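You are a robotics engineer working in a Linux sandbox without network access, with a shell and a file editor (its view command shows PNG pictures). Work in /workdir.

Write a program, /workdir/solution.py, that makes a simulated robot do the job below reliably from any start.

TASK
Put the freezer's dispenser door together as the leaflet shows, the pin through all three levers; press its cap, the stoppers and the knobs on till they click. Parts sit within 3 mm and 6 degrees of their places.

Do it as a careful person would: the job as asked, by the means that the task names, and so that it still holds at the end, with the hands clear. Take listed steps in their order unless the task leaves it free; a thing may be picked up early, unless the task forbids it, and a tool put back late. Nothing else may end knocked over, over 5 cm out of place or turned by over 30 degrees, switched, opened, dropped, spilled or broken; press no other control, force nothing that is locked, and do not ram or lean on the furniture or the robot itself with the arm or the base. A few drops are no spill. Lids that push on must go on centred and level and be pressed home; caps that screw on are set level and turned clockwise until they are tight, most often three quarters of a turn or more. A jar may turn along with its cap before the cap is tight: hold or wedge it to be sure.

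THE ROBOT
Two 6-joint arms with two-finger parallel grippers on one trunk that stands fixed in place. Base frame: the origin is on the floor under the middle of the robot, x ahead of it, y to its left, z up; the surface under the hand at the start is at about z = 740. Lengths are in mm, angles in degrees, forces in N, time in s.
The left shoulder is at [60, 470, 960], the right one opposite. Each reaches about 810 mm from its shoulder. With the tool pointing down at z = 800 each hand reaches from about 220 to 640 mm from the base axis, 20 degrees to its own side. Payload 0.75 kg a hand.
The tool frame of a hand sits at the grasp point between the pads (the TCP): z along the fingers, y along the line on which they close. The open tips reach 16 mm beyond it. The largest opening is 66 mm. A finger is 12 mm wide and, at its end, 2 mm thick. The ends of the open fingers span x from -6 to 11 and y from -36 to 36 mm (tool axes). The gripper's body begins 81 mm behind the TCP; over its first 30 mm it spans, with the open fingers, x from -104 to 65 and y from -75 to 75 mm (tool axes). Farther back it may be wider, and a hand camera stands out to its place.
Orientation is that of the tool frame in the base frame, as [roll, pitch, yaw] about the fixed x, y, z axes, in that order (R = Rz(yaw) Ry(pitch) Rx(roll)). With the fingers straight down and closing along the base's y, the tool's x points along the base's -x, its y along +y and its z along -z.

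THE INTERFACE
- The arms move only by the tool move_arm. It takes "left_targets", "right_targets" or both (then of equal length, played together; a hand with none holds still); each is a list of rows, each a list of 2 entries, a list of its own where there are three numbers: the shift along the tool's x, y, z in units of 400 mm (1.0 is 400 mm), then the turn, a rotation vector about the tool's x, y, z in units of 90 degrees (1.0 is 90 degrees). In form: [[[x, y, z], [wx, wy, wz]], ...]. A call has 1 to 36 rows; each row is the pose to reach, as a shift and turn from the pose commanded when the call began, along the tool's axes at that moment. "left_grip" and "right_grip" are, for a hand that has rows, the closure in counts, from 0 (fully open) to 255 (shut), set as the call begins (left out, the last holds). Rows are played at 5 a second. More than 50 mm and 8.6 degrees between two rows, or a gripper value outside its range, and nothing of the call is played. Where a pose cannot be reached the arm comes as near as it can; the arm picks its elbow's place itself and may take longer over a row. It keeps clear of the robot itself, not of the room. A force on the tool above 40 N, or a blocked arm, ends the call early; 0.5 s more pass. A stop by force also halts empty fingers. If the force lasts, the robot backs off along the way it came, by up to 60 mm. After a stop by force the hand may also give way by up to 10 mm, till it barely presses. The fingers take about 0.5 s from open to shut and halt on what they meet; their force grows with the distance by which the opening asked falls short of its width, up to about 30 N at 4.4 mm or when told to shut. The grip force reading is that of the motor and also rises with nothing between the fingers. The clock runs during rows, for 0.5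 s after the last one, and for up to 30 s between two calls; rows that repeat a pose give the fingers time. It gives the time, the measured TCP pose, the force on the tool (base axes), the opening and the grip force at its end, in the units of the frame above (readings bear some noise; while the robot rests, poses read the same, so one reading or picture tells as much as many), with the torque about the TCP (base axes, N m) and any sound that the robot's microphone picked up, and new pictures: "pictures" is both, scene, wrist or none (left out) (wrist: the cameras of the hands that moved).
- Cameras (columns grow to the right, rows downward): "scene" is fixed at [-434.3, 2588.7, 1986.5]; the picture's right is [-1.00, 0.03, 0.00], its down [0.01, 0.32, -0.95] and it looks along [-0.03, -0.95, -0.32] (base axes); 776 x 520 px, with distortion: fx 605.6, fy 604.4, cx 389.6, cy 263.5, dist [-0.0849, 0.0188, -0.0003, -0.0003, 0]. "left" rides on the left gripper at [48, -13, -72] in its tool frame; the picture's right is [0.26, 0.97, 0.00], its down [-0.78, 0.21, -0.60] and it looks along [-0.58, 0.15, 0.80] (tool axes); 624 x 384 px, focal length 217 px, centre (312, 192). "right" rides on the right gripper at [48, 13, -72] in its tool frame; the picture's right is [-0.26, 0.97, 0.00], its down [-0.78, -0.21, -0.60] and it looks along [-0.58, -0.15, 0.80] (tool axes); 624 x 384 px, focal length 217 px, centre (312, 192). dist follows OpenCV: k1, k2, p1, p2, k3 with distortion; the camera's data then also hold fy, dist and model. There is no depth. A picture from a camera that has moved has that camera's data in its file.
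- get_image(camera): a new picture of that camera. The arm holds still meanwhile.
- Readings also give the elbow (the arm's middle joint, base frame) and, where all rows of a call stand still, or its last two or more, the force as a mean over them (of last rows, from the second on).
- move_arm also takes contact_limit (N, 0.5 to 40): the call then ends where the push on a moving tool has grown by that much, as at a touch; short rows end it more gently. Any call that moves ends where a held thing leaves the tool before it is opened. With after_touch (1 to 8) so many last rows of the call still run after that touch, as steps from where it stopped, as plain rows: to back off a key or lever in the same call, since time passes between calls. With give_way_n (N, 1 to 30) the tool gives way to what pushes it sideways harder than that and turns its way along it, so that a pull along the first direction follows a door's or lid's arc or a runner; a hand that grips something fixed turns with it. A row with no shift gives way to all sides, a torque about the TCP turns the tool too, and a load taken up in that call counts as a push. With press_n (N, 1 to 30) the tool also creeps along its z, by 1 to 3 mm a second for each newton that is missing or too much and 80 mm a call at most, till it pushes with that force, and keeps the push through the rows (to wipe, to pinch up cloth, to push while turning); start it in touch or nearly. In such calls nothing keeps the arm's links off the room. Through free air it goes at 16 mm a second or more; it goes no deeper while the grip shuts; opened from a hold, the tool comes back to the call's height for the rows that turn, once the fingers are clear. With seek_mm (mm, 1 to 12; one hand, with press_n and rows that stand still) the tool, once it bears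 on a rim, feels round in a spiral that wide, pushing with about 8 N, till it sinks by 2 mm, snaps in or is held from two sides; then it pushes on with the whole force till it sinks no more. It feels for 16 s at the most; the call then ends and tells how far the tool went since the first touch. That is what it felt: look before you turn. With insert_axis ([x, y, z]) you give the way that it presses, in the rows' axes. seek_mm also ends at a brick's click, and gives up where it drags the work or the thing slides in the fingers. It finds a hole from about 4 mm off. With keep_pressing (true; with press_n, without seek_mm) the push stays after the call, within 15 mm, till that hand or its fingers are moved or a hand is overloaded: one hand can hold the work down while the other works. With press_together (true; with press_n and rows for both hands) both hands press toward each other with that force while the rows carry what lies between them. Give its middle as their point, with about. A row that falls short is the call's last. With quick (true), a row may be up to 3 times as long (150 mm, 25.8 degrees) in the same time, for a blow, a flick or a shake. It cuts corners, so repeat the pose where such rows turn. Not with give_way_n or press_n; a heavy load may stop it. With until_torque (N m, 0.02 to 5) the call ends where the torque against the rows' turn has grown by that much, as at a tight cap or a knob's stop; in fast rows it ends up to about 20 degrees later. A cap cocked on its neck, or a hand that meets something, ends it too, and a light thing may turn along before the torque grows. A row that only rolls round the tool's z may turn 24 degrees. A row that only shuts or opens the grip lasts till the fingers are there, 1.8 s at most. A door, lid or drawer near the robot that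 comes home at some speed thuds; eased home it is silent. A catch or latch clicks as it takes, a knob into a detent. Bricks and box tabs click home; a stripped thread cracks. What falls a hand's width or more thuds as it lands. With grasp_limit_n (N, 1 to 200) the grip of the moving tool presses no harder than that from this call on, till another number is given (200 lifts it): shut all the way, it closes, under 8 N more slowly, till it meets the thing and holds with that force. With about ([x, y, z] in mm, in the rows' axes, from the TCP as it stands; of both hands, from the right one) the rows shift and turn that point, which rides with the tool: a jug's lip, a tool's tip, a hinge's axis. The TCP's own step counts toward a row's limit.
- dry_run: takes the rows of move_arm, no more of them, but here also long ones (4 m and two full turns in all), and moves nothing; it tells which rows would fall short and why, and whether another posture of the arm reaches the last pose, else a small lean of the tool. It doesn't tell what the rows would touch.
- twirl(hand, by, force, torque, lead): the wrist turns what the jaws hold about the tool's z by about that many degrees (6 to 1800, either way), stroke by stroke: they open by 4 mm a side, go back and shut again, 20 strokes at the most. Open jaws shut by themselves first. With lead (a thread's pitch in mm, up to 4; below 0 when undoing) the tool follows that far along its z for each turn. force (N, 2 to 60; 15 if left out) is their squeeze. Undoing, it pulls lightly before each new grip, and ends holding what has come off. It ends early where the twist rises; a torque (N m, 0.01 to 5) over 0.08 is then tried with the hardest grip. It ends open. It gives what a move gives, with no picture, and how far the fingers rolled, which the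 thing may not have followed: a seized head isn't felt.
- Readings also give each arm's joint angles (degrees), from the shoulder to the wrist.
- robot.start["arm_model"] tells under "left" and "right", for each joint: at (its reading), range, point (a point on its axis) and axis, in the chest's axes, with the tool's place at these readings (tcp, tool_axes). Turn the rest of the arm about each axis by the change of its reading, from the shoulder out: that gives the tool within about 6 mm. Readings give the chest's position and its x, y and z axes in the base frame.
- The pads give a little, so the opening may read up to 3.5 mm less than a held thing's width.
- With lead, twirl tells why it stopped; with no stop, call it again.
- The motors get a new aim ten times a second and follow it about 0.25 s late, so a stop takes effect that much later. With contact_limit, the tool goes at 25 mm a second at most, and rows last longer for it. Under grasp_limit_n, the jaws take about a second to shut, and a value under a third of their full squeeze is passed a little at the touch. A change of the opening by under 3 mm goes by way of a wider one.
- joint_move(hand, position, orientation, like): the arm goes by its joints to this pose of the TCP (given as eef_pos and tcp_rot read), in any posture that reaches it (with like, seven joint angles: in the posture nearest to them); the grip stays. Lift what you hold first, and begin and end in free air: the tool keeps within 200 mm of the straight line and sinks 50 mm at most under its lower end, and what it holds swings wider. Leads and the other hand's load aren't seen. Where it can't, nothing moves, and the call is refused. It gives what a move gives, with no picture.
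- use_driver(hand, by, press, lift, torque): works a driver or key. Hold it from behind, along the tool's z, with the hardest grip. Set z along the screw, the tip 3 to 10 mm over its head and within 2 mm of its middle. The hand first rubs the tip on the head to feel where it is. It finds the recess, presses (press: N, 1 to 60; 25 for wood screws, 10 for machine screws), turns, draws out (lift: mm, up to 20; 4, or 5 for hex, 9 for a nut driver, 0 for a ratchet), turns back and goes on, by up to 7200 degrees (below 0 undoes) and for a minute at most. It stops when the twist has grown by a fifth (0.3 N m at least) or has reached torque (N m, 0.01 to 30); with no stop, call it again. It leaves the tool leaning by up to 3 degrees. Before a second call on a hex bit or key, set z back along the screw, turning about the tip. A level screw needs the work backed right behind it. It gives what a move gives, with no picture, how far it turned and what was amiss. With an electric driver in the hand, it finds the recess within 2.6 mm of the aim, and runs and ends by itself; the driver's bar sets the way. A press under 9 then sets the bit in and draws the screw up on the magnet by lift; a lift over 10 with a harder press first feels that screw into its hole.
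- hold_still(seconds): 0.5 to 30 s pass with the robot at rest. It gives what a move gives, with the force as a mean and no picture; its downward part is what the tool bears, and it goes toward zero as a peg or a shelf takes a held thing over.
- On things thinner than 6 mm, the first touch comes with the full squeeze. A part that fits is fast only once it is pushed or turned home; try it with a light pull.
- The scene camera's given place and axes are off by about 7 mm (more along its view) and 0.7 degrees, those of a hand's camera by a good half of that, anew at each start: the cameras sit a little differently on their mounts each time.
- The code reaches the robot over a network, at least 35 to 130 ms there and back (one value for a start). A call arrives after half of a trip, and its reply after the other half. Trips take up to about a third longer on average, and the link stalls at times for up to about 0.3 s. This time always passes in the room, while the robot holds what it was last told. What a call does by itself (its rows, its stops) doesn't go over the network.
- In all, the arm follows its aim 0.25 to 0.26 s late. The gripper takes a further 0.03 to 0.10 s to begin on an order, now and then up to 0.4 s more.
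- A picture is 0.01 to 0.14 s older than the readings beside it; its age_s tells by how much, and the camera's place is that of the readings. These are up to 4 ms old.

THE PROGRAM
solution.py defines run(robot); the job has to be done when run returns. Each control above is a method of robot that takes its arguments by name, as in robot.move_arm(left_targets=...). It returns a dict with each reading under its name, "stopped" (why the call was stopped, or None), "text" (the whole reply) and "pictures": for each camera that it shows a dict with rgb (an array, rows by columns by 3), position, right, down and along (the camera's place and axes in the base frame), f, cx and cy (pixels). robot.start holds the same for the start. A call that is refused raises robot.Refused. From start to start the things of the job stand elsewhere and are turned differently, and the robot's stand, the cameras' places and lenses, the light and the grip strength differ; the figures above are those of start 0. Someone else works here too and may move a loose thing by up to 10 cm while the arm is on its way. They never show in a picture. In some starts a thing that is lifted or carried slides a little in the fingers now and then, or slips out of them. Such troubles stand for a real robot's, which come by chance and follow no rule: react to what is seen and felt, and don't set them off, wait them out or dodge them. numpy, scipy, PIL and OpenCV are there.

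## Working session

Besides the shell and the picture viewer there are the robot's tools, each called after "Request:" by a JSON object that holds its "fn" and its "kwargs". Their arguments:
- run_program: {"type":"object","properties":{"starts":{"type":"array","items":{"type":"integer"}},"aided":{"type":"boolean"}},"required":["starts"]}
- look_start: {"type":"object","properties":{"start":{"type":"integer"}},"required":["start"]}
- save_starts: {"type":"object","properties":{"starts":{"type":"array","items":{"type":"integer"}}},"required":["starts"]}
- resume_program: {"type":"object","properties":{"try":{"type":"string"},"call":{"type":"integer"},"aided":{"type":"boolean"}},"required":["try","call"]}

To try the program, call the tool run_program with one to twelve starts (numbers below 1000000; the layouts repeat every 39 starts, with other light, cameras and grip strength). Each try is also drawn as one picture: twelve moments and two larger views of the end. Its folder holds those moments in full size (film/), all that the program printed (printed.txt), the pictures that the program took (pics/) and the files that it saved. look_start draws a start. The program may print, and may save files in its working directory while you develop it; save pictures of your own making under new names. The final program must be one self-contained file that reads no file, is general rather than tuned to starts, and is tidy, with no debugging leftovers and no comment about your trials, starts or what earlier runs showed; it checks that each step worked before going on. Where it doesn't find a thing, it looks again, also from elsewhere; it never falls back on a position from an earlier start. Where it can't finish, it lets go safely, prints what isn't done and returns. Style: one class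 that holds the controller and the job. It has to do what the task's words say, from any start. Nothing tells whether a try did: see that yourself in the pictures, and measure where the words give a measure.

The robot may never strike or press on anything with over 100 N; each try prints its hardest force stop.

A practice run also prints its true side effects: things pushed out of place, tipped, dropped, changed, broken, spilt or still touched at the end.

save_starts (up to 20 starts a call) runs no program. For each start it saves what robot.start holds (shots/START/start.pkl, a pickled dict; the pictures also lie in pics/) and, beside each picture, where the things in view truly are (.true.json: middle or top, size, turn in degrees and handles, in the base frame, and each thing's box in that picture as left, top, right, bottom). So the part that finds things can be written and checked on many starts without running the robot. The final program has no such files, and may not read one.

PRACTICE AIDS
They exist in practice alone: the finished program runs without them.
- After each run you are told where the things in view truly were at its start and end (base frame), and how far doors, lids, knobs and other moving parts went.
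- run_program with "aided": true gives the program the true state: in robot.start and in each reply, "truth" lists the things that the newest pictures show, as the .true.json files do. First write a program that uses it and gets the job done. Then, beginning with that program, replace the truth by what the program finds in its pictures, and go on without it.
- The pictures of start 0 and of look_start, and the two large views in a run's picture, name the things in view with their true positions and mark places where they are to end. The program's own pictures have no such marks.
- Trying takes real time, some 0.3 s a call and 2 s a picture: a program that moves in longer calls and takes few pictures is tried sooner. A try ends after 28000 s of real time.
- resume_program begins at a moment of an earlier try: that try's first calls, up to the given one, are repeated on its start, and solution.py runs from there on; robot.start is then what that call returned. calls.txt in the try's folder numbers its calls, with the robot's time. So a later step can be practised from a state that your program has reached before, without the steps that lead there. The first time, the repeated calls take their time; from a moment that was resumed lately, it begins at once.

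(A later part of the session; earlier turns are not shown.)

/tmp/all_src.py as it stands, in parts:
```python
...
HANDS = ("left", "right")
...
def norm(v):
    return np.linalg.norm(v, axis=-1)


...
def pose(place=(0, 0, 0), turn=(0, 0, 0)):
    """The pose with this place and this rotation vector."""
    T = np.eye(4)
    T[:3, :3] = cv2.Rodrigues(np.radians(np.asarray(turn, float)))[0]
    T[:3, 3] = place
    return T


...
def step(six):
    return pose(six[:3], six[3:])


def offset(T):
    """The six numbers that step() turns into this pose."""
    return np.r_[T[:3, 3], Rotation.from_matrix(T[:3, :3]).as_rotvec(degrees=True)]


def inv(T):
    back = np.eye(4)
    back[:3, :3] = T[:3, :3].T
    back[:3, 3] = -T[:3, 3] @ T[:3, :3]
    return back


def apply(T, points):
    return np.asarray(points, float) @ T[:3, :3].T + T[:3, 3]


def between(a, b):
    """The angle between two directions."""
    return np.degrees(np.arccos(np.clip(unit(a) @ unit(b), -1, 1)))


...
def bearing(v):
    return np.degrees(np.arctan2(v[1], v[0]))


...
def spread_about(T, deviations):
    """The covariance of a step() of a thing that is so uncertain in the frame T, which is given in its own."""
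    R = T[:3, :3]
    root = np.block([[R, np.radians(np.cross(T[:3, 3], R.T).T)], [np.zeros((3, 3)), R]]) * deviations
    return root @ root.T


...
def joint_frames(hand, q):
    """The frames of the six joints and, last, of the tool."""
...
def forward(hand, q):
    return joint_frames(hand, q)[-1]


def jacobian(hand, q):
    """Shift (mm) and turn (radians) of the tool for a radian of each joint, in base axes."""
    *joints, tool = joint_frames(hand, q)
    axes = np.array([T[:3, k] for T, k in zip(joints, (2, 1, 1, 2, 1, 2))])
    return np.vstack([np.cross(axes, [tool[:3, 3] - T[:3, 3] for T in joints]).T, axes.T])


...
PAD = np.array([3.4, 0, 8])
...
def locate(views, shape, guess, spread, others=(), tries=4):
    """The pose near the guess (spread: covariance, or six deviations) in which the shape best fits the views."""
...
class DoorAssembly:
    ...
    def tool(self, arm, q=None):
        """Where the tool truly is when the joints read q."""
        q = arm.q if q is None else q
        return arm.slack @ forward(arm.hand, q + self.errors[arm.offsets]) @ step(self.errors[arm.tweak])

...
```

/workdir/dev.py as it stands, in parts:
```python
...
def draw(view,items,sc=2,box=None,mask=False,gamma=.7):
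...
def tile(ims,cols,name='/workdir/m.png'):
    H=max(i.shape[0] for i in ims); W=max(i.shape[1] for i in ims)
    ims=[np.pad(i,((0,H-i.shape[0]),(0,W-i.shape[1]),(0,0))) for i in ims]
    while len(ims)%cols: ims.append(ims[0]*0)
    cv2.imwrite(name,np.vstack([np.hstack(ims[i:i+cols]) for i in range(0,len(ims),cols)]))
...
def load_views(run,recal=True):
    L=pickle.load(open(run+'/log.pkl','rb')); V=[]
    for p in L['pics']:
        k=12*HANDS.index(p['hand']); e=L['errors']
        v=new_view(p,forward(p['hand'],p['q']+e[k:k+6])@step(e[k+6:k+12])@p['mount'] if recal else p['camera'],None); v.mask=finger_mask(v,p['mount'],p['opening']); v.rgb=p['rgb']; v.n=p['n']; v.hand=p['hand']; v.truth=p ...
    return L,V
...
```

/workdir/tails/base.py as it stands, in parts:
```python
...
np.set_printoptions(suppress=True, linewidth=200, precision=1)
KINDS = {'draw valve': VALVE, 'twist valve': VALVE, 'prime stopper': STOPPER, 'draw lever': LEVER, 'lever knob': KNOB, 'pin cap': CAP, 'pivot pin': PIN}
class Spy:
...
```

View /workdir/m2.png

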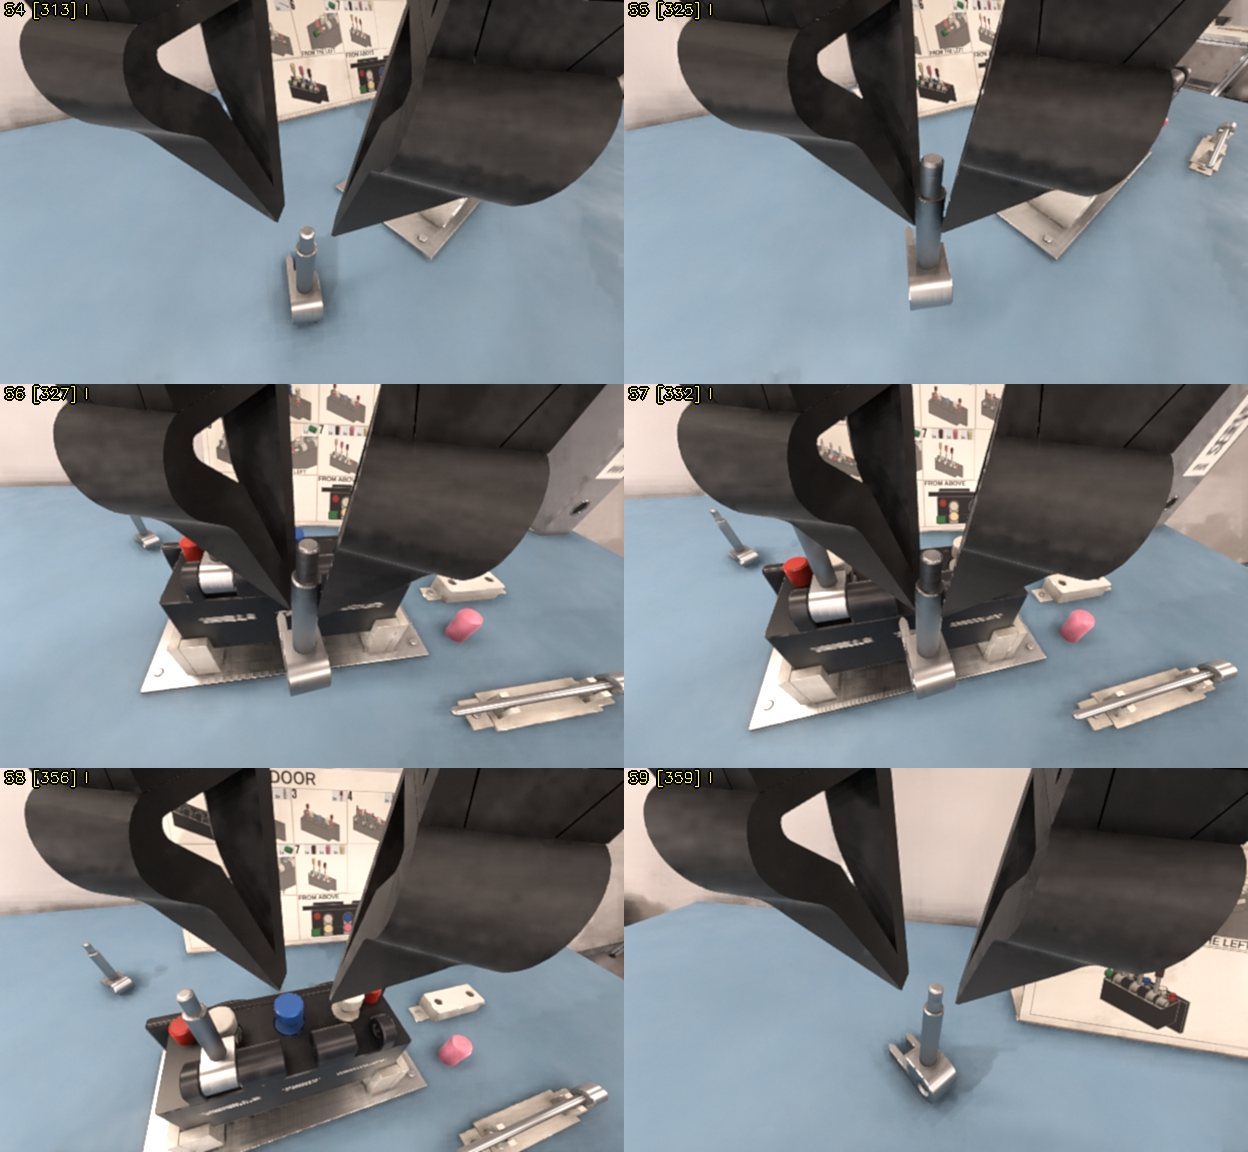

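```bash
cd /workdir && python - <<'E'
from dev import *
L=pickle.load(open('runs/016_start0/log.pkl','rb'))
e=L['errors']
for i in list(range(49,64)):
    p=L['pics'][i]; k=12*HANDS.index(p['hand']); T=forward(p['hand'],p['q']+e[k:k+6])@step(e[k+6:k+12])
    print(i,p['n'],'open',p['opening'],'tool',T[:3,3],'y-bearing %.1f'%bearing(T[:3,1]),'tilt %.1f'%between(T[:3,2],-Z))
    for t in p['truth']:
        if t['name']=='draw lever' and norm(np.array(t['centre'])-T[:3,3])<90: print('    truth',{a:b for a,b in t.items() if a not in('name','box')}, 'rel',apply(inv(T),t['centre']))
    for sh,S in p.get('fits',[]):
        W=T@p['mount']@S; print('    fit  ',apply(W,(16,0,45)),'yaw %.1f'%(bearing(W[:3,0])-90),'up',W[:3,2])
E
grep -n -E "fit|held|PLAN" runs/016_start0/notes.txt | head -48
```

```text
49 270 open 24.5 tool [302.71 277.79 860.1 ] y-bearing 60.1 tilt 10.3
    truth {'centre': [313.0, 282.0, 785.0], 'size': [22.0, 56.0, 90.0], 'yaw': -40.0, 'tilt': 0, 'foot_top_z': [740.0, 830.0]} rel [ 6.73  8.85 75.11]
    fit   [313.2  283.34 784.58] yaw -39.6 up [0. 0. 1.]
50 284 open 11.0 tool [303.19 279.89 862.72] y-bearing 60.5 tilt 9.9
    truth {'centre': [307.0, 285.0, 838.0], 'size': [22.0, 56.0, 90.0], 'yaw': -40.0, 'tilt': 0, 'foot_top_z': [793.0, 883.0]} rel [ 3.47  6.23 24.51]
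    fit   [307.56 286.48 837.13] yaw -39.8 up [-0.01  0.    1.  ]
51 286 open 11.0 tool [371.3   56.74 908.62] y-bearing 10.2 tilt 8.7
    truth {'centre': [377.0, 56.0, 883.0], 'size': [22.0, 56.0, 90.0], 'yaw': -90.0, 'tilt': 1, 'foot_top_z': [838.0, 929.0]} rel [ 2.16  5.6  25.56]
    fit   [378.82  58.5  883.31] yaw -90.1 up [ 0.01 -0.01  1.  ]
52 292 open 11.0 tool [385.69  55.51 917.2 ] y-bearing 10.3 tilt 9.5
    truth {'centre': [392.0, 55.0, 892.0], 'size': [22.0, 56.0, 90.0], 'yaw': -90.0, 'tilt': 0, 'foot_top_z': [847.0, 937.0]} rel [ 2.55  6.1  25.13]
    fit   [393.4   57.12 892.13] yaw -89.8 up [-0.    0.01  1.  ]
53 310 open 22.3 tool [446.76  61.65 962.4 ] y-bearing 10.2 tilt 9.5
    truth {'centre': [452.0, 55.0, 891.0], 'size': [22.0, 56.0, 90.0], 'yaw': -90.0, 'tilt': 0, 'foot_top_z': [846.0, 936.0]} rel [ 4.44  3.96 71.66]
    fit   [453.78  57.94 891.29] yaw -89.9 up [-0.01  0.    1.  ]
54 313 open 24.2 tool [451.03 266.49 861.01] y-bearing 35.0 tilt 10.2
    truth {'centre': [461.0, 257.0, 785.0], 'size': [22.0, 56.0, 90.0], 'yaw': -121.0, 'tilt': 0, 'foot_top_z': [740.0, 830.0]} rel [ 0.19  2.52 77.2 ]
    fit   [461.03 259.25 784.18] yaw -120.0 up [-0.  0.  1.]
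55 325 open 11.1 tool [450.73 267.4  862.41] y-bearing 35.9 tilt 9.9
    truth {'centre': [456.0, 264.0, 836.0], 'size': [22.0, 56.0, 90.0], 'yaw': -121.0, 'tilt': 1, 'foot_top_z': [790.0, 881.0]} rel [-1.22  2.21 27.03]
    fit   [456.47 265.33 834.73] yaw -120.6 up [ 0.01 -0.02  1.  ]
56 327 open 11.2 tool [373.61   2.02 913.63] y-bearing 66.8 tilt 10.5
    truth {'centre': [377.0, 2.0, 886.0], 'size': [22.0, 56.0, 90.0], 'yaw': -84.0, 'tilt': 0, 'foot_top_z': [841.0, 931.0]} rel [ 1.99  1.32 27.73]
    fit   [379.14   4.05 885.96] yaw -84.2 up [-0.01  0.    1.  ]
57 332 open 11.2 tool [388.1    0.19 919.81] y-bearing 61.4 tilt 10.5
    truth {'centre': [392.0, 0.0, 887.0], 'size': [22.0, 56.0, 90.0], 'yaw': -87.0, 'tilt': 0, 'foot_top_z': [842.0, 932.0]} rel [ 2.55  1.9  32.89]
    truth {'centre': [452.0, 55.0, 891.0], 'size': [22.0, 56.0, 90.0], 'yaw': -90.0, 'tilt': 0, 'foot_top_z': [846.0, 936.0]} rel [-24.2   78.88  33.32]
    fit   [392.89   2.04 889.79] yaw -87.3 up [0. 0. 1.]
58 356 open 22.5 tool [428.59   2.   962.59] y-bearing 59.0 tilt 10.5
    fit   [451.7    4.7  891.09] yaw -88.9 up [-0.    0.02  1.  ]
59 359 open 24.4 tool [641.38 234.8  856.37] y-bearing 78.0 tilt 19.8
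    truth {'centre': [661.0, 234.0, 785.0], 'size': [22.0, 56.0, 90.0], 'yaw': -46.0, 'tilt': 0, 'foot_top_z': [740.0, 830.0]} rel [ 5.98  3.27 73.71]
    fit   [661.   236.89 784.71] yaw -45.4 up [-0.  0.  1.]
60 366 open 11.1 tool [640.08 234.3  855.88] y-bearing 78.5 tilt 19.6
    truth {'centre': [645.0, 237.0, 827.0], 'size': [22.0, 56.0, 90.0], 'yaw': -46.0, 'tilt': 0, 'foot_top_z': [782.0, 873.0]} rel [ 5.66  3.58 28.64]
    fit   [645.27 239.93 827.11] yaw -45.1 up [-0. -0.  1.]
61 368 open 11.1 tool [372.08 -52.26 920.49] y-bearing 34.0 tilt 19.7
    truth {'centre': [377.0, -54.0, 885.0], 'size': [22.0, 56.0, 90.0], 'yaw': -90.0, 'tilt': 1, 'foot_top_z': [839.0, 930.0]} rel [ 8.03  3.25 34.81]
    fit   [379.05 -51.14 886.94] yaw -89.5 up [ 0.01 -0.    1.  ]
62 376 open 11.1 tool [385.65 -52.29 921.4 ] y-bearing 33.6 tilt 19.4
    truth {'centre': [391.0, -54.0, 886.0], 'size': [22.0, 56.0, 90.0], 'yaw': -90.0, 'tilt': 1, 'foot_top_z': [840.0, 931.0]} rel [ 7.63  3.43 34.85]
    fit   [393.02 -51.23 886.46] yaw -89.7 up [-0.   -0.01  1.  ]
63 395 open 22.1 tool [440.84 -41.39 972.47] y-bearing 33.9 tilt 20.2
    truth {'centre': [453.0, -55.0, 891.0], 'size': [22.0, 56.0, 90.0], 'yaw': -90.0, 'tilt': 0, 'foot_top_z': [846.0, 936.0]} rel [11.21  2.72 82.69]
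    fit   [454.66 -52.48 891.47] yaw -89.9 up [0. 0. 1.]
11:[53] PLAN draw valve left 0.15 [522. 282.] tilt 10.0 head -24.0
12:[56] fit white 0.59 109.5 0.45 [-0.7  2.2 -0.4  0.   0.1 -0. ]
13:[66] fit white 0.61 95.65 0.36 [ 0.2  0.3 -0.7  0.5  0.5 -0.1]
14:[66] held 22.8 [0.5 0.9 0.1 0.6 0.5 0. ]
16:[68] fit white 0.62 94.97 0.26 [-0.6  0.   0.2  0.1  0.3 -0. ]
18:[72] fit white 0.63 93.94 0.21 [-0.1 -0.   0.3 -0.  -0.1 -0.1]
38:[98] fit white 0.61 67.35 0.14 [ 0.1  0.1  1.  -0.1  0.2  0. ]
40:[98] PLAN twist valve left 0.4 [565. 367.] tilt 20.0 head -16.0
41:[101] fit blue 0.61 120.81 1.69 [-0.8  2.3 -1.3  0.1  0.2  0. ]
42:[112] fit blue 0.65 109.85 2.86 [ 0.1 -1.8 -0.2 -0.5  0.9  0.5]
43:[112] held 22.6 [-0.1 -0.3 -1.  -0.4  0.9  0.7]
45:[114] fit blue 0.59 110.05 0.62 [-0.8  0.1  0.2  0.2  0.5 -0.1]
47:[117] fit blue 0.59 110.0 0.14 [ 0.1 -0.   0.1  0.1 -0.2 -0.1]
67:[140] fit blue 0.59 69.0 0.12 [-0.   0.   0.5  0.1  0.5  0. ]
69:[140] PLAN draw valve left 1.16 [541. 178.] tilt 30.0 head -32.0
70:[143] fit white 0.61 133.64 0.25 [-0.4  1.7  0.1  0.1  0.1 -0. ]
71:[151] fit white 0.58 117.0 3.07 [-0.1 -1.2 -0.6  0.2  0.9  0.2]
72:[151] held 22.5 [ 0.8  0.4 -0.1  0.4  0.6  0.2]
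74:[153] fit white 0.6 117.0 1.05 [-0.6  0.2  0.5  0.1 -0.  -0.2]
76:[156] fit white 0.62 116.0 0.37 [-0.   0.   0.1  0.1 -0.1 -0.1]
93:[181] fit white 0.59 73.0 0.06 [-0.1 -0.   0.7 -0.2 -0.  -0. ]
95:[181] PLAN stopper left 2.59 [594. 123.] tilt 20.0 head -32.0
96:[184] fit red 0.65 74.66 1.65 [ 0.8  1.  -1.5  0.  -0.   0. ]
97:[192] fit red 0.57 52.0 0.46 [-0.1  0.2  0.1  1.2  1.2 -0.2]
98:[192] held 16.5 [-0.5  1.2 -0.   1.2  1.3 -0.1]
100:[194] fit red 0.63 51.0 0.55 [-0.8  0.1  0.4  0.1  0.6  0.1]
102:[198] fit red 0.63 51.0 0.14 [-0.3  0.1  0.2  0.1  0.1 -0. ]
119:[223] fit red 0.65 48.0 0.15 [-0.2 -0.  -0.1  0.1 -0.3 -0. ]
121:[223] PLAN stopper right 1.91 [ 606. -309.] tilt 10.0 head 16.0
122:[227] fit red 0.66 65.71 1.15 [ 2.7  3.3 -0.1  0.   0.  -0. ]
123:[237] fit red 0.64 44.48 0.67 [-1.1 -0.6  0.7 -0.3  0.9 -0.1]
124:[237] held 16.3 [-0.4  0.1  0.8 -0.2  0.8  0.1]
126:[239] fit red 0.63 44.49 0.07 [-0.2 -0.1 -0.   0.   0.1 -0. ]
128:[246] fit red 0.69 44.48 0.05 [-0.  -0.   0.   0.1 -0.  -0. ]
140:[266] fit red 0.6 41.84 0.26 [-0.  -0.3 -0.3  0.5 -0.  -0. ]
142:[266] PLAN lever left 0.09 [302.7 269.7] tilt 10.0 head -30.0
143:[270] fit steel 0.56 241.04 0.37 [ 1.1  1.1 -0.5  0.   0.   0.4]
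144:[284] fit steel 0.62 189.91 0.11 [ 0.3 -0.2 -0.5 -0.1 -0.1 -0.2]
145:[284] held 11.0 [ 0.1 -1.5  1.8 -0.5 -0.  -0.3]
147:[286] fit steel 0.57 190.0 0.2 [ 0.1  0.2  0.3 -0.3 -0.2  0. ]
149:[292] fit steel 0.52 189.88 0.04 [ 0.   0.   0.2 -0.1 -0.   0.1]
163:[310] fit steel 0.55 162.03 0.4 [ 1.1  0.2  0.2 -0.2 -0.4 -0.1]
165:[310] PLAN lever left 0.12 [447.3 265.2] tilt 10.0 head -55.0
166:[313] fit steel 0.54 203.47 0.88 [-1.3  1.7 -0.8 -0.1 -0.1  0.9]
167:[325] fit steel 0.58 156.59 0.21 [-0.4  0.6  0.2  0.7  0.9 -0.6]
168:[325] held 11.1 [-1.   0.9  0.1  0.7  1.  -0.5]
170:[327] fit steel 0.56 157.89 14.56 [ 0.  -0.9 -0.3 -0.6 -0.8  5.4]
172:[332] fit steel 0.51 165.03 6.06 [-1.   0.1 -2.3  0.3  0.2  2.3]
```

```bash
cd /workdir && python - <<'E'
from dev import *
L=pickle.load(open('runs/016_start0/log.pkl','rb'))
for m in L['moves']:
    if 366<m['n']<392 or 273<m['n']<284:
        h=m['hand']; g=forward(h,m['path'][-1]); r=forward(h,m['q']); s=forward(h,m['q0'])
        print(m['n'],'want',(g-s)[:3,3].round(1),'err',(r-g)[:3,3].round(1),'dq',(m['path'][-1]-m['q0'])[:3],'qerr',(m['q']-m['path'][-1])[:5],'sag',m['sag'][1:3], 'q-aim',(m['q']-m['aim'])[:3])
E
```

```text
274 want [  4.5  -2.6 -23.9] err [-1.1  0.2 -0.7] dq [0.17 4.87 0.07] qerr [-0.07  0.13 -0.04 -0.08  0.28] sag [0.88 0.51] q-aim [-0.42  0.23  0.01]
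275 want [ 1.1 -0.2  0.7] err [ 1. -1.  3.] dq [ 0.07 -0.13  0.04] qerr [-0.05 -0.49 -0.09  0.1   0.15] sag [0.95 0.48] q-aim [-0.41  1.24  0.44]
276 want [-1.  1. -3.] err [ 0.1  0.3 -1.5] dq [0.05 0.49 0.09] qerr [ 0.16  0.27  0.04 -0.31 -0.28] sag [0.66 0.48] q-aim [-0.21  0.15  0.07]
277 want [-0.1 -0.3  1.5] err [ 1.3 -0.8  2.6] dq [-0.16 -0.27 -0.04] qerr [ 0.07 -0.45 -0.01 -0.08 -0.09] sag [0.82 0.51] q-aim [0.37 1.15 0.45]
278 want [-1.3  0.8 -2.6] err [-1.1  0.1 -1.5] dq [-0.07  0.45  0.01] qerr [-0.12  0.25  0.04  0.08 -0.  ] sag [0.55 0.51] q-aim [0.19 0.02 0.55]
279 want [ 1.1 -0.1  1.5] err [ 0.7 -1.   2.2] dq [ 0.12 -0.25 -0.04] qerr [-0.1  -0.38 -0.01  0.2  -0.02] sag [0.7  0.51] q-aim [-0.45  1.11  0.45]
280 want [-0.7  1.  -2.2] err [-0.7  0.4 -2.1] dq [0.1  0.38 0.01] qerr [-0.09  0.38  0.02  0.3  -0.09] sag [0.48 0.51] q-aim [-0.46  0.08  0.54]
282 want [ 0.7 -0.5  8.3] err [ 1.5 -0.1  1.7] dq [ 0.08 -1.52 -0.2 ] qerr [ 0.04 -0.19 -0.19  0.4   0.19] sag [0.71 0.51] q-aim [-0.35  1.3   0.77]
283 want [-8.3  4.1 42.7] err [ 0.2 -0.3  0.3] dq [-0.29 -8.26 -0.75] qerr [-0.2   0.06 -0.17  0.45  0.26] sag [0.59 0.4 ] q-aim [0.06 1.43 0.67]
367 want [-268.2 -286.2   63.9] err [-2.   0.8  0.7] dq [-35.9   -7.76   2.12] qerr [-0.14 -0.52  0.83  0.07 -0.35] sag [ 2.12 -0.09] q-aim [0.14 0.81 0.29]
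369 want [14.6 -1.7  4.1] err [1.2 1.5 1.3] dq [ 1.18  2.09 -4.52] qerr [ 0.1  -0.37  0.47  0.26 -0.26] sag [ 2.12 -0.09] q-aim [-0.26  0.96  0.83]
370 want [-1.2 -1.5 -1.3] err [0.3 0.1 1.8] dq [-0.1   0.37 -0.47] qerr [ 0.1  -0.2   0.07 -0.23 -0.06] sag [1.89 0.19] q-aim [0.4  0.91 0.71]
371 want [-0.3 -0.1 -1.8] err [-1.1 -0.9  1.2] dq [-0.1   0.2  -0.07] qerr [-0.14 -0.14  0.06  0.04 -0.1 ] sag [1.77 0.23] q-aim [0.19 0.85 0.74]
372 want [ 1.1  0.9 -1.2] err [ 0.3 -0.1 -1.9] dq [ 0.14  0.14 -0.06] qerr [ 0.03 -0.05  0.49 -0.03 -0.62] sag [1.69 0.26] q-aim [-0.31  0.86  0.69]
373 want [-0.3  0.1  1.9] err [ 0.   0.4 -1.7] dq [-0.03  0.05 -0.49] qerr [ 0.04  0.23 -0.19 -0.08  0.27] sag [1.66 0.26] q-aim [-0.    1.11  0.53]
374 want [-0.  -0.4  1.7] err [-1.2  1.6 -2.3] dq [-0.04 -0.23  0.19] qerr [-0.01  0.14  0.   -0.01  0.58] sag [1.8  0.15] q-aim [ 0.29  2.72 -0.29]
375 want [ 1.2 -1.6  2.3] err [-1.   1.6 -3.2] dq [ 0.01 -0.14 -0.  ] qerr [-0.03  0.11  0.26  0.11  0.26] sag [1.89 0.15] q-aim [-0.04  2.78  0.41]
377 want [ 2.3 -1.3  4.6] err [-0.7 -0.6  1.6] dq [ 0.19  0.26 -1.29] qerr [-0.17 -0.15  0.02  0.28 -0.04] sag [1.95 0.15] q-aim [-0.51  1.02  0.62]
378 want [ 0.7  0.6 -1.6] err [-0.3 -0.8  0.4] dq [ 0.17  0.15 -0.02] qerr [-0.15 -0.11  0.19  0.29 -0.36] sag [1.86 0.16] q-aim [-0.52  0.97  0.34]
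379 want [ 0.3  0.8 -0.4] err [ 0.2 -0.6 -0.3] dq [ 0.15  0.11 -0.19] qerr [-0.01  0.11 -0.12 -0.   -0.08] sag [1.79 0.16] q-aim [-0.42  1.12  0.5 ]
380 want [-0.2  0.6  0.3] err [-0.1  0.4 -0.8] dq [ 0.01 -0.11  0.12] qerr [ 0.02  0.1  -0.08 -0.04  0.19] sag [1.86 0.09] q-aim [-0.05  2.74 -0.43]
381 want [ 0.1 -0.4  0.8] err [-1.   1.5 -2.6] dq [-0.02 -0.1   0.08] qerr [ 0.01  0.01  0.37 -0.05  0.13] sag [1.92 0.05] q-aim [-0.1   2.7  -0.03]
382 want [ 1.  -1.5  2.6] err [-0.2  0.2 -0.8] dq [-0.01 -0.01 -0.37] qerr [ 0.03 -0.06  0.26 -0.13 -0.2 ] sag [1.92 0.27] q-aim [-0.06  1.85  0.98]
383 want [ 0.2 -0.2  0.8] err [ 0.4 -0.6  0.4] dq [-0.03  0.06 -0.26] qerr [ 0.    0.03 -0.08  0.   -0.13] sag [1.92 0.43] q-aim [-0.12  1.17  0.79]
384 want [ 4.   0.6 -0.4] err [ 0.1 -0.   2.9] dq [ 0.39  0.67 -1.21] qerr [ 0.03 -0.23 -0.09 -0.09  0.12] sag [1.94 0.38] q-aim [-0.37  0.93  0.74]
385 want [ 4.  -0.  -2.9] err [0.5 0.  3.3] dq [ 0.33  0.91 -1.16] qerr [ 0.01 -0.16 -0.29  0.1   0.26] sag [1.94 0.38] q-aim [-0.4   1.    0.53]
386 want [ 0.5 -0.  -3.3] err [0.5 0.5 2.7] dq [ 0.08  0.33 -0.02] qerr [ 0.06 -0.29  0.06  0.01  0.03] sag [1.94 0.38] q-aim [-0.34  0.87  0.41]
387 want [10.  -0.5 -2.7] err [1.2 0.3 2.5] dq [ 0.84  2.18 -3.58] qerr [ 0.09 -0.21 -0.01  0.06 -0.07] sag [1.94 0.38] q-aim [-0.32  0.94  0.82]
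388 want [10.  -0.3 -2.5] err [0.6 0.2 2. ] dq [ 0.86  2.52 -4.32] qerr [ 0.03 -0.19  0.03  0.07 -0.03] sag [1.94 0.38] q-aim [-0.37  0.97  0.85]
389 want [10.  -0.3 -2. ] err [0.7 0.5 2.1] dq [ 0.84  2.78 -4.96] qerr [ 0.07 -0.25  0.13  0.01 -0.08] sag [1.94 0.38] q-aim [-0.34  0.91  0.96]
390 want [10.  -0.5 -2.1] err [0.8 0.5 2.6] dq [ 0.79  3.64 -6.66] qerr [ 0.09 -0.21 -0.04 -0.04  0.05] sag [1.94 0.38] q-aim [-0.31  0.95  0.78]
391 want [ 7.3 -0.5 -2.5] err [-0.1 -0.2  1.8] dq [ 0.55  4.2  -7.78] qerr [ 0.02  0.08 -0.5  -0.12  0.32] sag [1.94 0.38] q-aim [-0.39  1.24  0.33]
```

```bash
cd /workdir && cat > lag.py <<'E'
from dev import *
L=pickle.load(open(sys.argv[1]+'/log.pkl','rb'))
for hand in HANDS:
  for j in range(5):
    A=[];b=[]
    for m in L['moves']:
        if m['hand']!=hand or not m['done'] or (m['force'] is not None and np.any(m['force'])): continue
        P=np.vstack([m['q0'],m['path']]); d=P[-1]-P[-2]
        if abs(P[-1]-P[0])[j]<.25 or abs(d[j])<.1 or norm((forward(hand,P[-1])-forward(hand,P[-2]))[:3,3])>11: continue
        F=joint_frames(hand,m['q']); J=jacobian(hand,m['q']); ax=J[3:,j]; o=F[j][:3,3]
        arm=lambda p: np.cross(ax,p-o)[2]/500
        g=-(1.0*arm(F[2][:3,3])*(j<2)+1.0*arm(F[3][:3,3])*(j<3)+1.0*arm(apply(F[6],(0,0,-100))))/2
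        lever=m['held'] and m['n']>270
        s=np.sign(d[j]); A.append([1,g,-s,-s*abs(g),-lever*J[2,j]/500]); b.append((m['q']-m['aim'])[j])
    A=np.array(A);b=np.array(b)
    if len(b)>8:
        c=np.linalg.solve(A.T@A+1e-2*np.eye(5),A.T@b); c0=np.linalg.lstsq(A[:,[0,2]],b,rcond=None)[0]
        print(hand,j,len(b),c,'rms %.2f'%(A@c-b).std(),'simple %.2f'%(A[:,[0,2]]@c0-b).std(),'g range',A[:,1].min().round(2),A[:,1].max().round(2))
E
python lag.py runs/016_start0
```

```text
left 0 30 [-0.06  0.    0.33  0.    0.  ] rms 0.19 simple 0.19 g range 0.0 0.0
left 1 114 [-0.12  1.11  0.26  0.47  0.32] rms 0.14 simple 0.34 g range 0.62 1.49
left 2 109 [ 0.33  0.43  0.43 -0.05 -0.32] rms 0.28 simple 0.29 g range 0.42 0.65
left 3 40 [0.06 2.57 0.1  2.14 1.06] rms 0.20 simple 0.23 g range -0.05 0.04
left 4 121 [ 0.1  -0.23  0.04  2.93  3.8 ] rms 0.23 simple 0.29 g range -0.0 0.05
right 1 13 [-1.12  1.95  0.54  0.14  0.  ] rms 0.19 simple 0.25 g range 1.23 1.46
right 2 23 [ 1.3  -1.86 -0.08  0.79  0.  ] rms 0.48 simple 0.48 g range 0.56 0.59
right 4 19 [ 0.29 -2.49  0.08  0.16  0.  ] rms 0.38 simple 0.39 g range -0.01 0.02
```

```bash
cd /workdir
cat > hold.py <<'E'
from dev import *
L,V=load_views('runs/016_start0'); P=L['pics']
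for a,b in [(25,26),(26,27),(30,31),(31,32),(35,36),(36,37),(40,41),(41,42),(45,46),(46,47),(50,51),(51,52),(55,56),(56,57),(60,61),(61,62)]:
    sh,S=P[a]['fits'][-1]; v=V[b]; m=P[b]['mount']; hold=m@S; tool=v.camera@inv(m); out=''
    for sp,tr in (((1,0.3,1,0.6,1.5,1.2),1),((4,0.4,5,0.8,5,5),4)):
        t=time.time(); fit=locate([v],sh,tool@hold,spread_about(inv(hold)@pose(PAD),np.array(sp)),(),tr)
        out+=' | %.3f %4.1f %s %.2fs'%(fit.score,fit.surprise,offset(inv(tool@hold)@fit.pose).round(1),time.time()-t)
    print(b,out)
E
OMP_NUM_THREADS=1 python hold.py
```

```text
26  | 0.615  0.3 [-0.6  0.   0.1  0.1  0.3 -0. ] 0.38s | 0.617  0.4 [-0.6  0.   0.4  0.1  0.3 -0.3] 0.06s
27  | 0.629  0.1 [-0.1 -0.   0.2 -0.  -0.1 -0. ] 0.33s | 0.626  0.3 [-0.2 -0.   0.6  0.  -0.2 -0.6] 0.06s
31  | 0.587  0.7 [-0.8  0.1  0.2  0.2  0.4 -0.1] 0.32s | 0.601  0.6 [-0.8  0.1  0.2  0.3  0.4 -0.4] 0.07s
32  | 0.589  0.2 [ 0.1 -0.   0.   0.1 -0.1 -0.1] 0.32s | 0.609  0.5 [-3.7  0.4  0.1  0.4  2.7  0.8] 0.07s
36  | 0.604  1.1 [-0.5  0.2  0.5  0.1  0.  -0.1] 0.33s | 0.614  1.0 [-0.6  0.3  0.6  0.2 -0.1 -0.5] 0.07s
37  | 0.625  0.4 [ 0.   0.   0.1  0.1 -0.1 -0.1] 0.32s | 0.626  0.3 [-0.   0.1  0.1  0.1 -0.2 -0.4] 0.07s
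41  | 0.633  0.6 [-0.6  0.1  0.3  0.1  0.5  0.1] 0.30s | 0.638  0.4 [-1.   0.2  0.7  0.   0.4  0.4] 0.04s
42  | 0.626  0.1 [-0.2  0.1  0.1  0.1  0.1 -0. ] 0.30s | 0.627  0.2 [-0.4  0.2  0.3  0.1 -0.1 -0.3] 0.04s
46  | 0.628  0.1 [-0.2 -0.1 -0.   0.   0.1 -0. ] 0.30s | 0.628  0.1 [-0.2 -0.1 -0.   0.1  0.1 -0.3] 0.04s
47  | 0.689  0.0 [-0.  -0.   0.   0.1 -0.  -0. ] 0.29s | 0.688  0.0 [-0.  -0.   0.1  0.1 -0.  -0.3] 0.04s
51  | 0.574  0.3 [ 0.1  0.2  0.2 -0.2 -0.1 -0. ] 0.32s | 0.573  0.1 [ 0.1  0.2  0.5 -0.4 -0.1  0. ] 0.08s
52  | 0.521  0.0 [ 0.   0.   0.1 -0.  -0.   0.1] 0.31s | 0.518  0.0 [-0.   0.1  0.3 -0.  -0.   0.2] 0.08s
56  | 0.559 18.9 [-0.4 -0.7  0.2 -0.3  0.1  5. ] 0.31s | 0.570  2.8 [ 0.  -1.1 -0.1 -0.9 -1.1  5.9] 0.07s
57  | 0.494  5.3 [-1.5  0.3 -1.   0.5  0.9  2. ] 0.31s | 0.517  1.4 [-0.7 -0.1 -3.2  0.3  0.4  2.7] 0.08s
61  | 0.479 15.8 [-1.   1.4 -3.7  0.2  0.1  0.2] 0.31s | 0.525  2.0 [-0.3  0.4 -6.3 -0.   0.1  0.2] 0.08s
62  | 0.502  1.5 [ 0.4 -0.4 -1.2 -0.3 -0.2  0.1] 0.31s | 0.509  0.3 [ 0.6 -0.6 -1.8 -0.2 -0.1  0.1] 0.08s
```

```bash
cd /workdir && cat > hold.py <<'E'
from dev import *
L,V=load_views('runs/016_start0'); P=L['pics']; ims=[]
for a,b in [(25,26),(30,31),(31,32),(36,37),(40,41),(46,47),(50,51),(51,52),(55,56),(55,57),(60,61),(60,62)]:
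    sh,S=P[a]['fits'][-1]; v=V[b]; m=P[b]['mount']; hold=m@S; tool=v.camera@inv(m); out=''; G=tool@hold
    for sp,tr in (((1,0.3,1,0.6,1.5,1),4),((2,0.3,2,0.6,3,1),4)):
        C=spread_about(inv(hold)@pose(PAD),np.array(sp))+spread_about(inv(G)@pose(apply(tool,PAD)),np.array([0,0,4.5,0,0,5]))
        t=time.time(); fit=locate([v],sh,G,C,(),tr)
        out+=' | %.3f %4.1f %s'%(fit.score,fit.surprise,offset(inv(G)@fit.pose).round(1))
    print(b,out)
    if b>55: ims.append(draw(v,[(sh,fit.pose)],4,(250,130,380,330)))
tile(ims,4)
E
OMP_NUM_THREADS=1 python hold.py
```

```text
26  | 0.615  0.4 [-0.6  0.   0.3  0.1  0.3 -1. ] | 0.612  0.4 [-0.6  0.   0.2  0.1  0.3 -1.1]
31  | 0.596  0.7 [-0.8  0.1  0.2  0.2  0.4 -1.3] | 0.596  0.6 [-0.9  0.1  0.2  0.2  0.4 -1.4]
32  | 0.608  3.4 [-3.6  0.4  0.2  0.3  2.6 -0.4] | 0.588  0.2 [ 0.1 -0.   0.1  0.1 -0.2 -0.6]
37  | 0.623  0.4 [-0.   0.   0.1  0.1 -0.1 -0.9] | 0.622  0.4 [-0.   0.   0.1  0.1 -0.1 -0.9]
41  | 0.634  0.7 [-0.7  0.1  0.4  0.1  0.5  0. ] | 0.636  0.6 [-0.8  0.1  0.5  0.1  0.5 -0. ]
47  | 0.689  0.0 [-0.  -0.   0.   0.1 -0.  -0. ] | 0.689  0.0 [-0.  -0.   0.1  0.1 -0.  -0. ]
51  | 0.570  0.3 [ 0.1  0.2  0.3 -0.2 -0.1 -0. ] | 0.571  0.1 [ 0.1  0.2  0.4 -0.3 -0.1  0. ]
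52  | 0.519  0.0 [ 0.   0.1  0.2 -0.1 -0.   0.2] | 0.518  0.0 [ 0.   0.1  0.2 -0.1 -0.   0.2]
56  | 0.560  2.2 [ 0.2 -1.  -0.7 -0.5 -0.7  5.8] | 0.569  2.0 [ 0.1 -1.  -0.3 -0.7 -1.   5.9]
57  | 0.511  3.7 [-0.5 -1.1 -3.9 -0.1 -0.   8.1] | 0.510  3.5 [-0.6 -1.  -3.5 -0.2 -0.3  8. ]
61  | 0.523  2.3 [-0.3  0.4 -6.3  0.   0.2  0.2] | 0.524  1.9 [-0.3  0.4 -6.3 -0.   0.1  0.2]
62  | 0.509  2.4 [-0.2  0.5 -6.4  0.1  0.1  0.2] | 0.509  2.0 [-0.3  0.5 -6.3  0.1  0.1  0.2]
```

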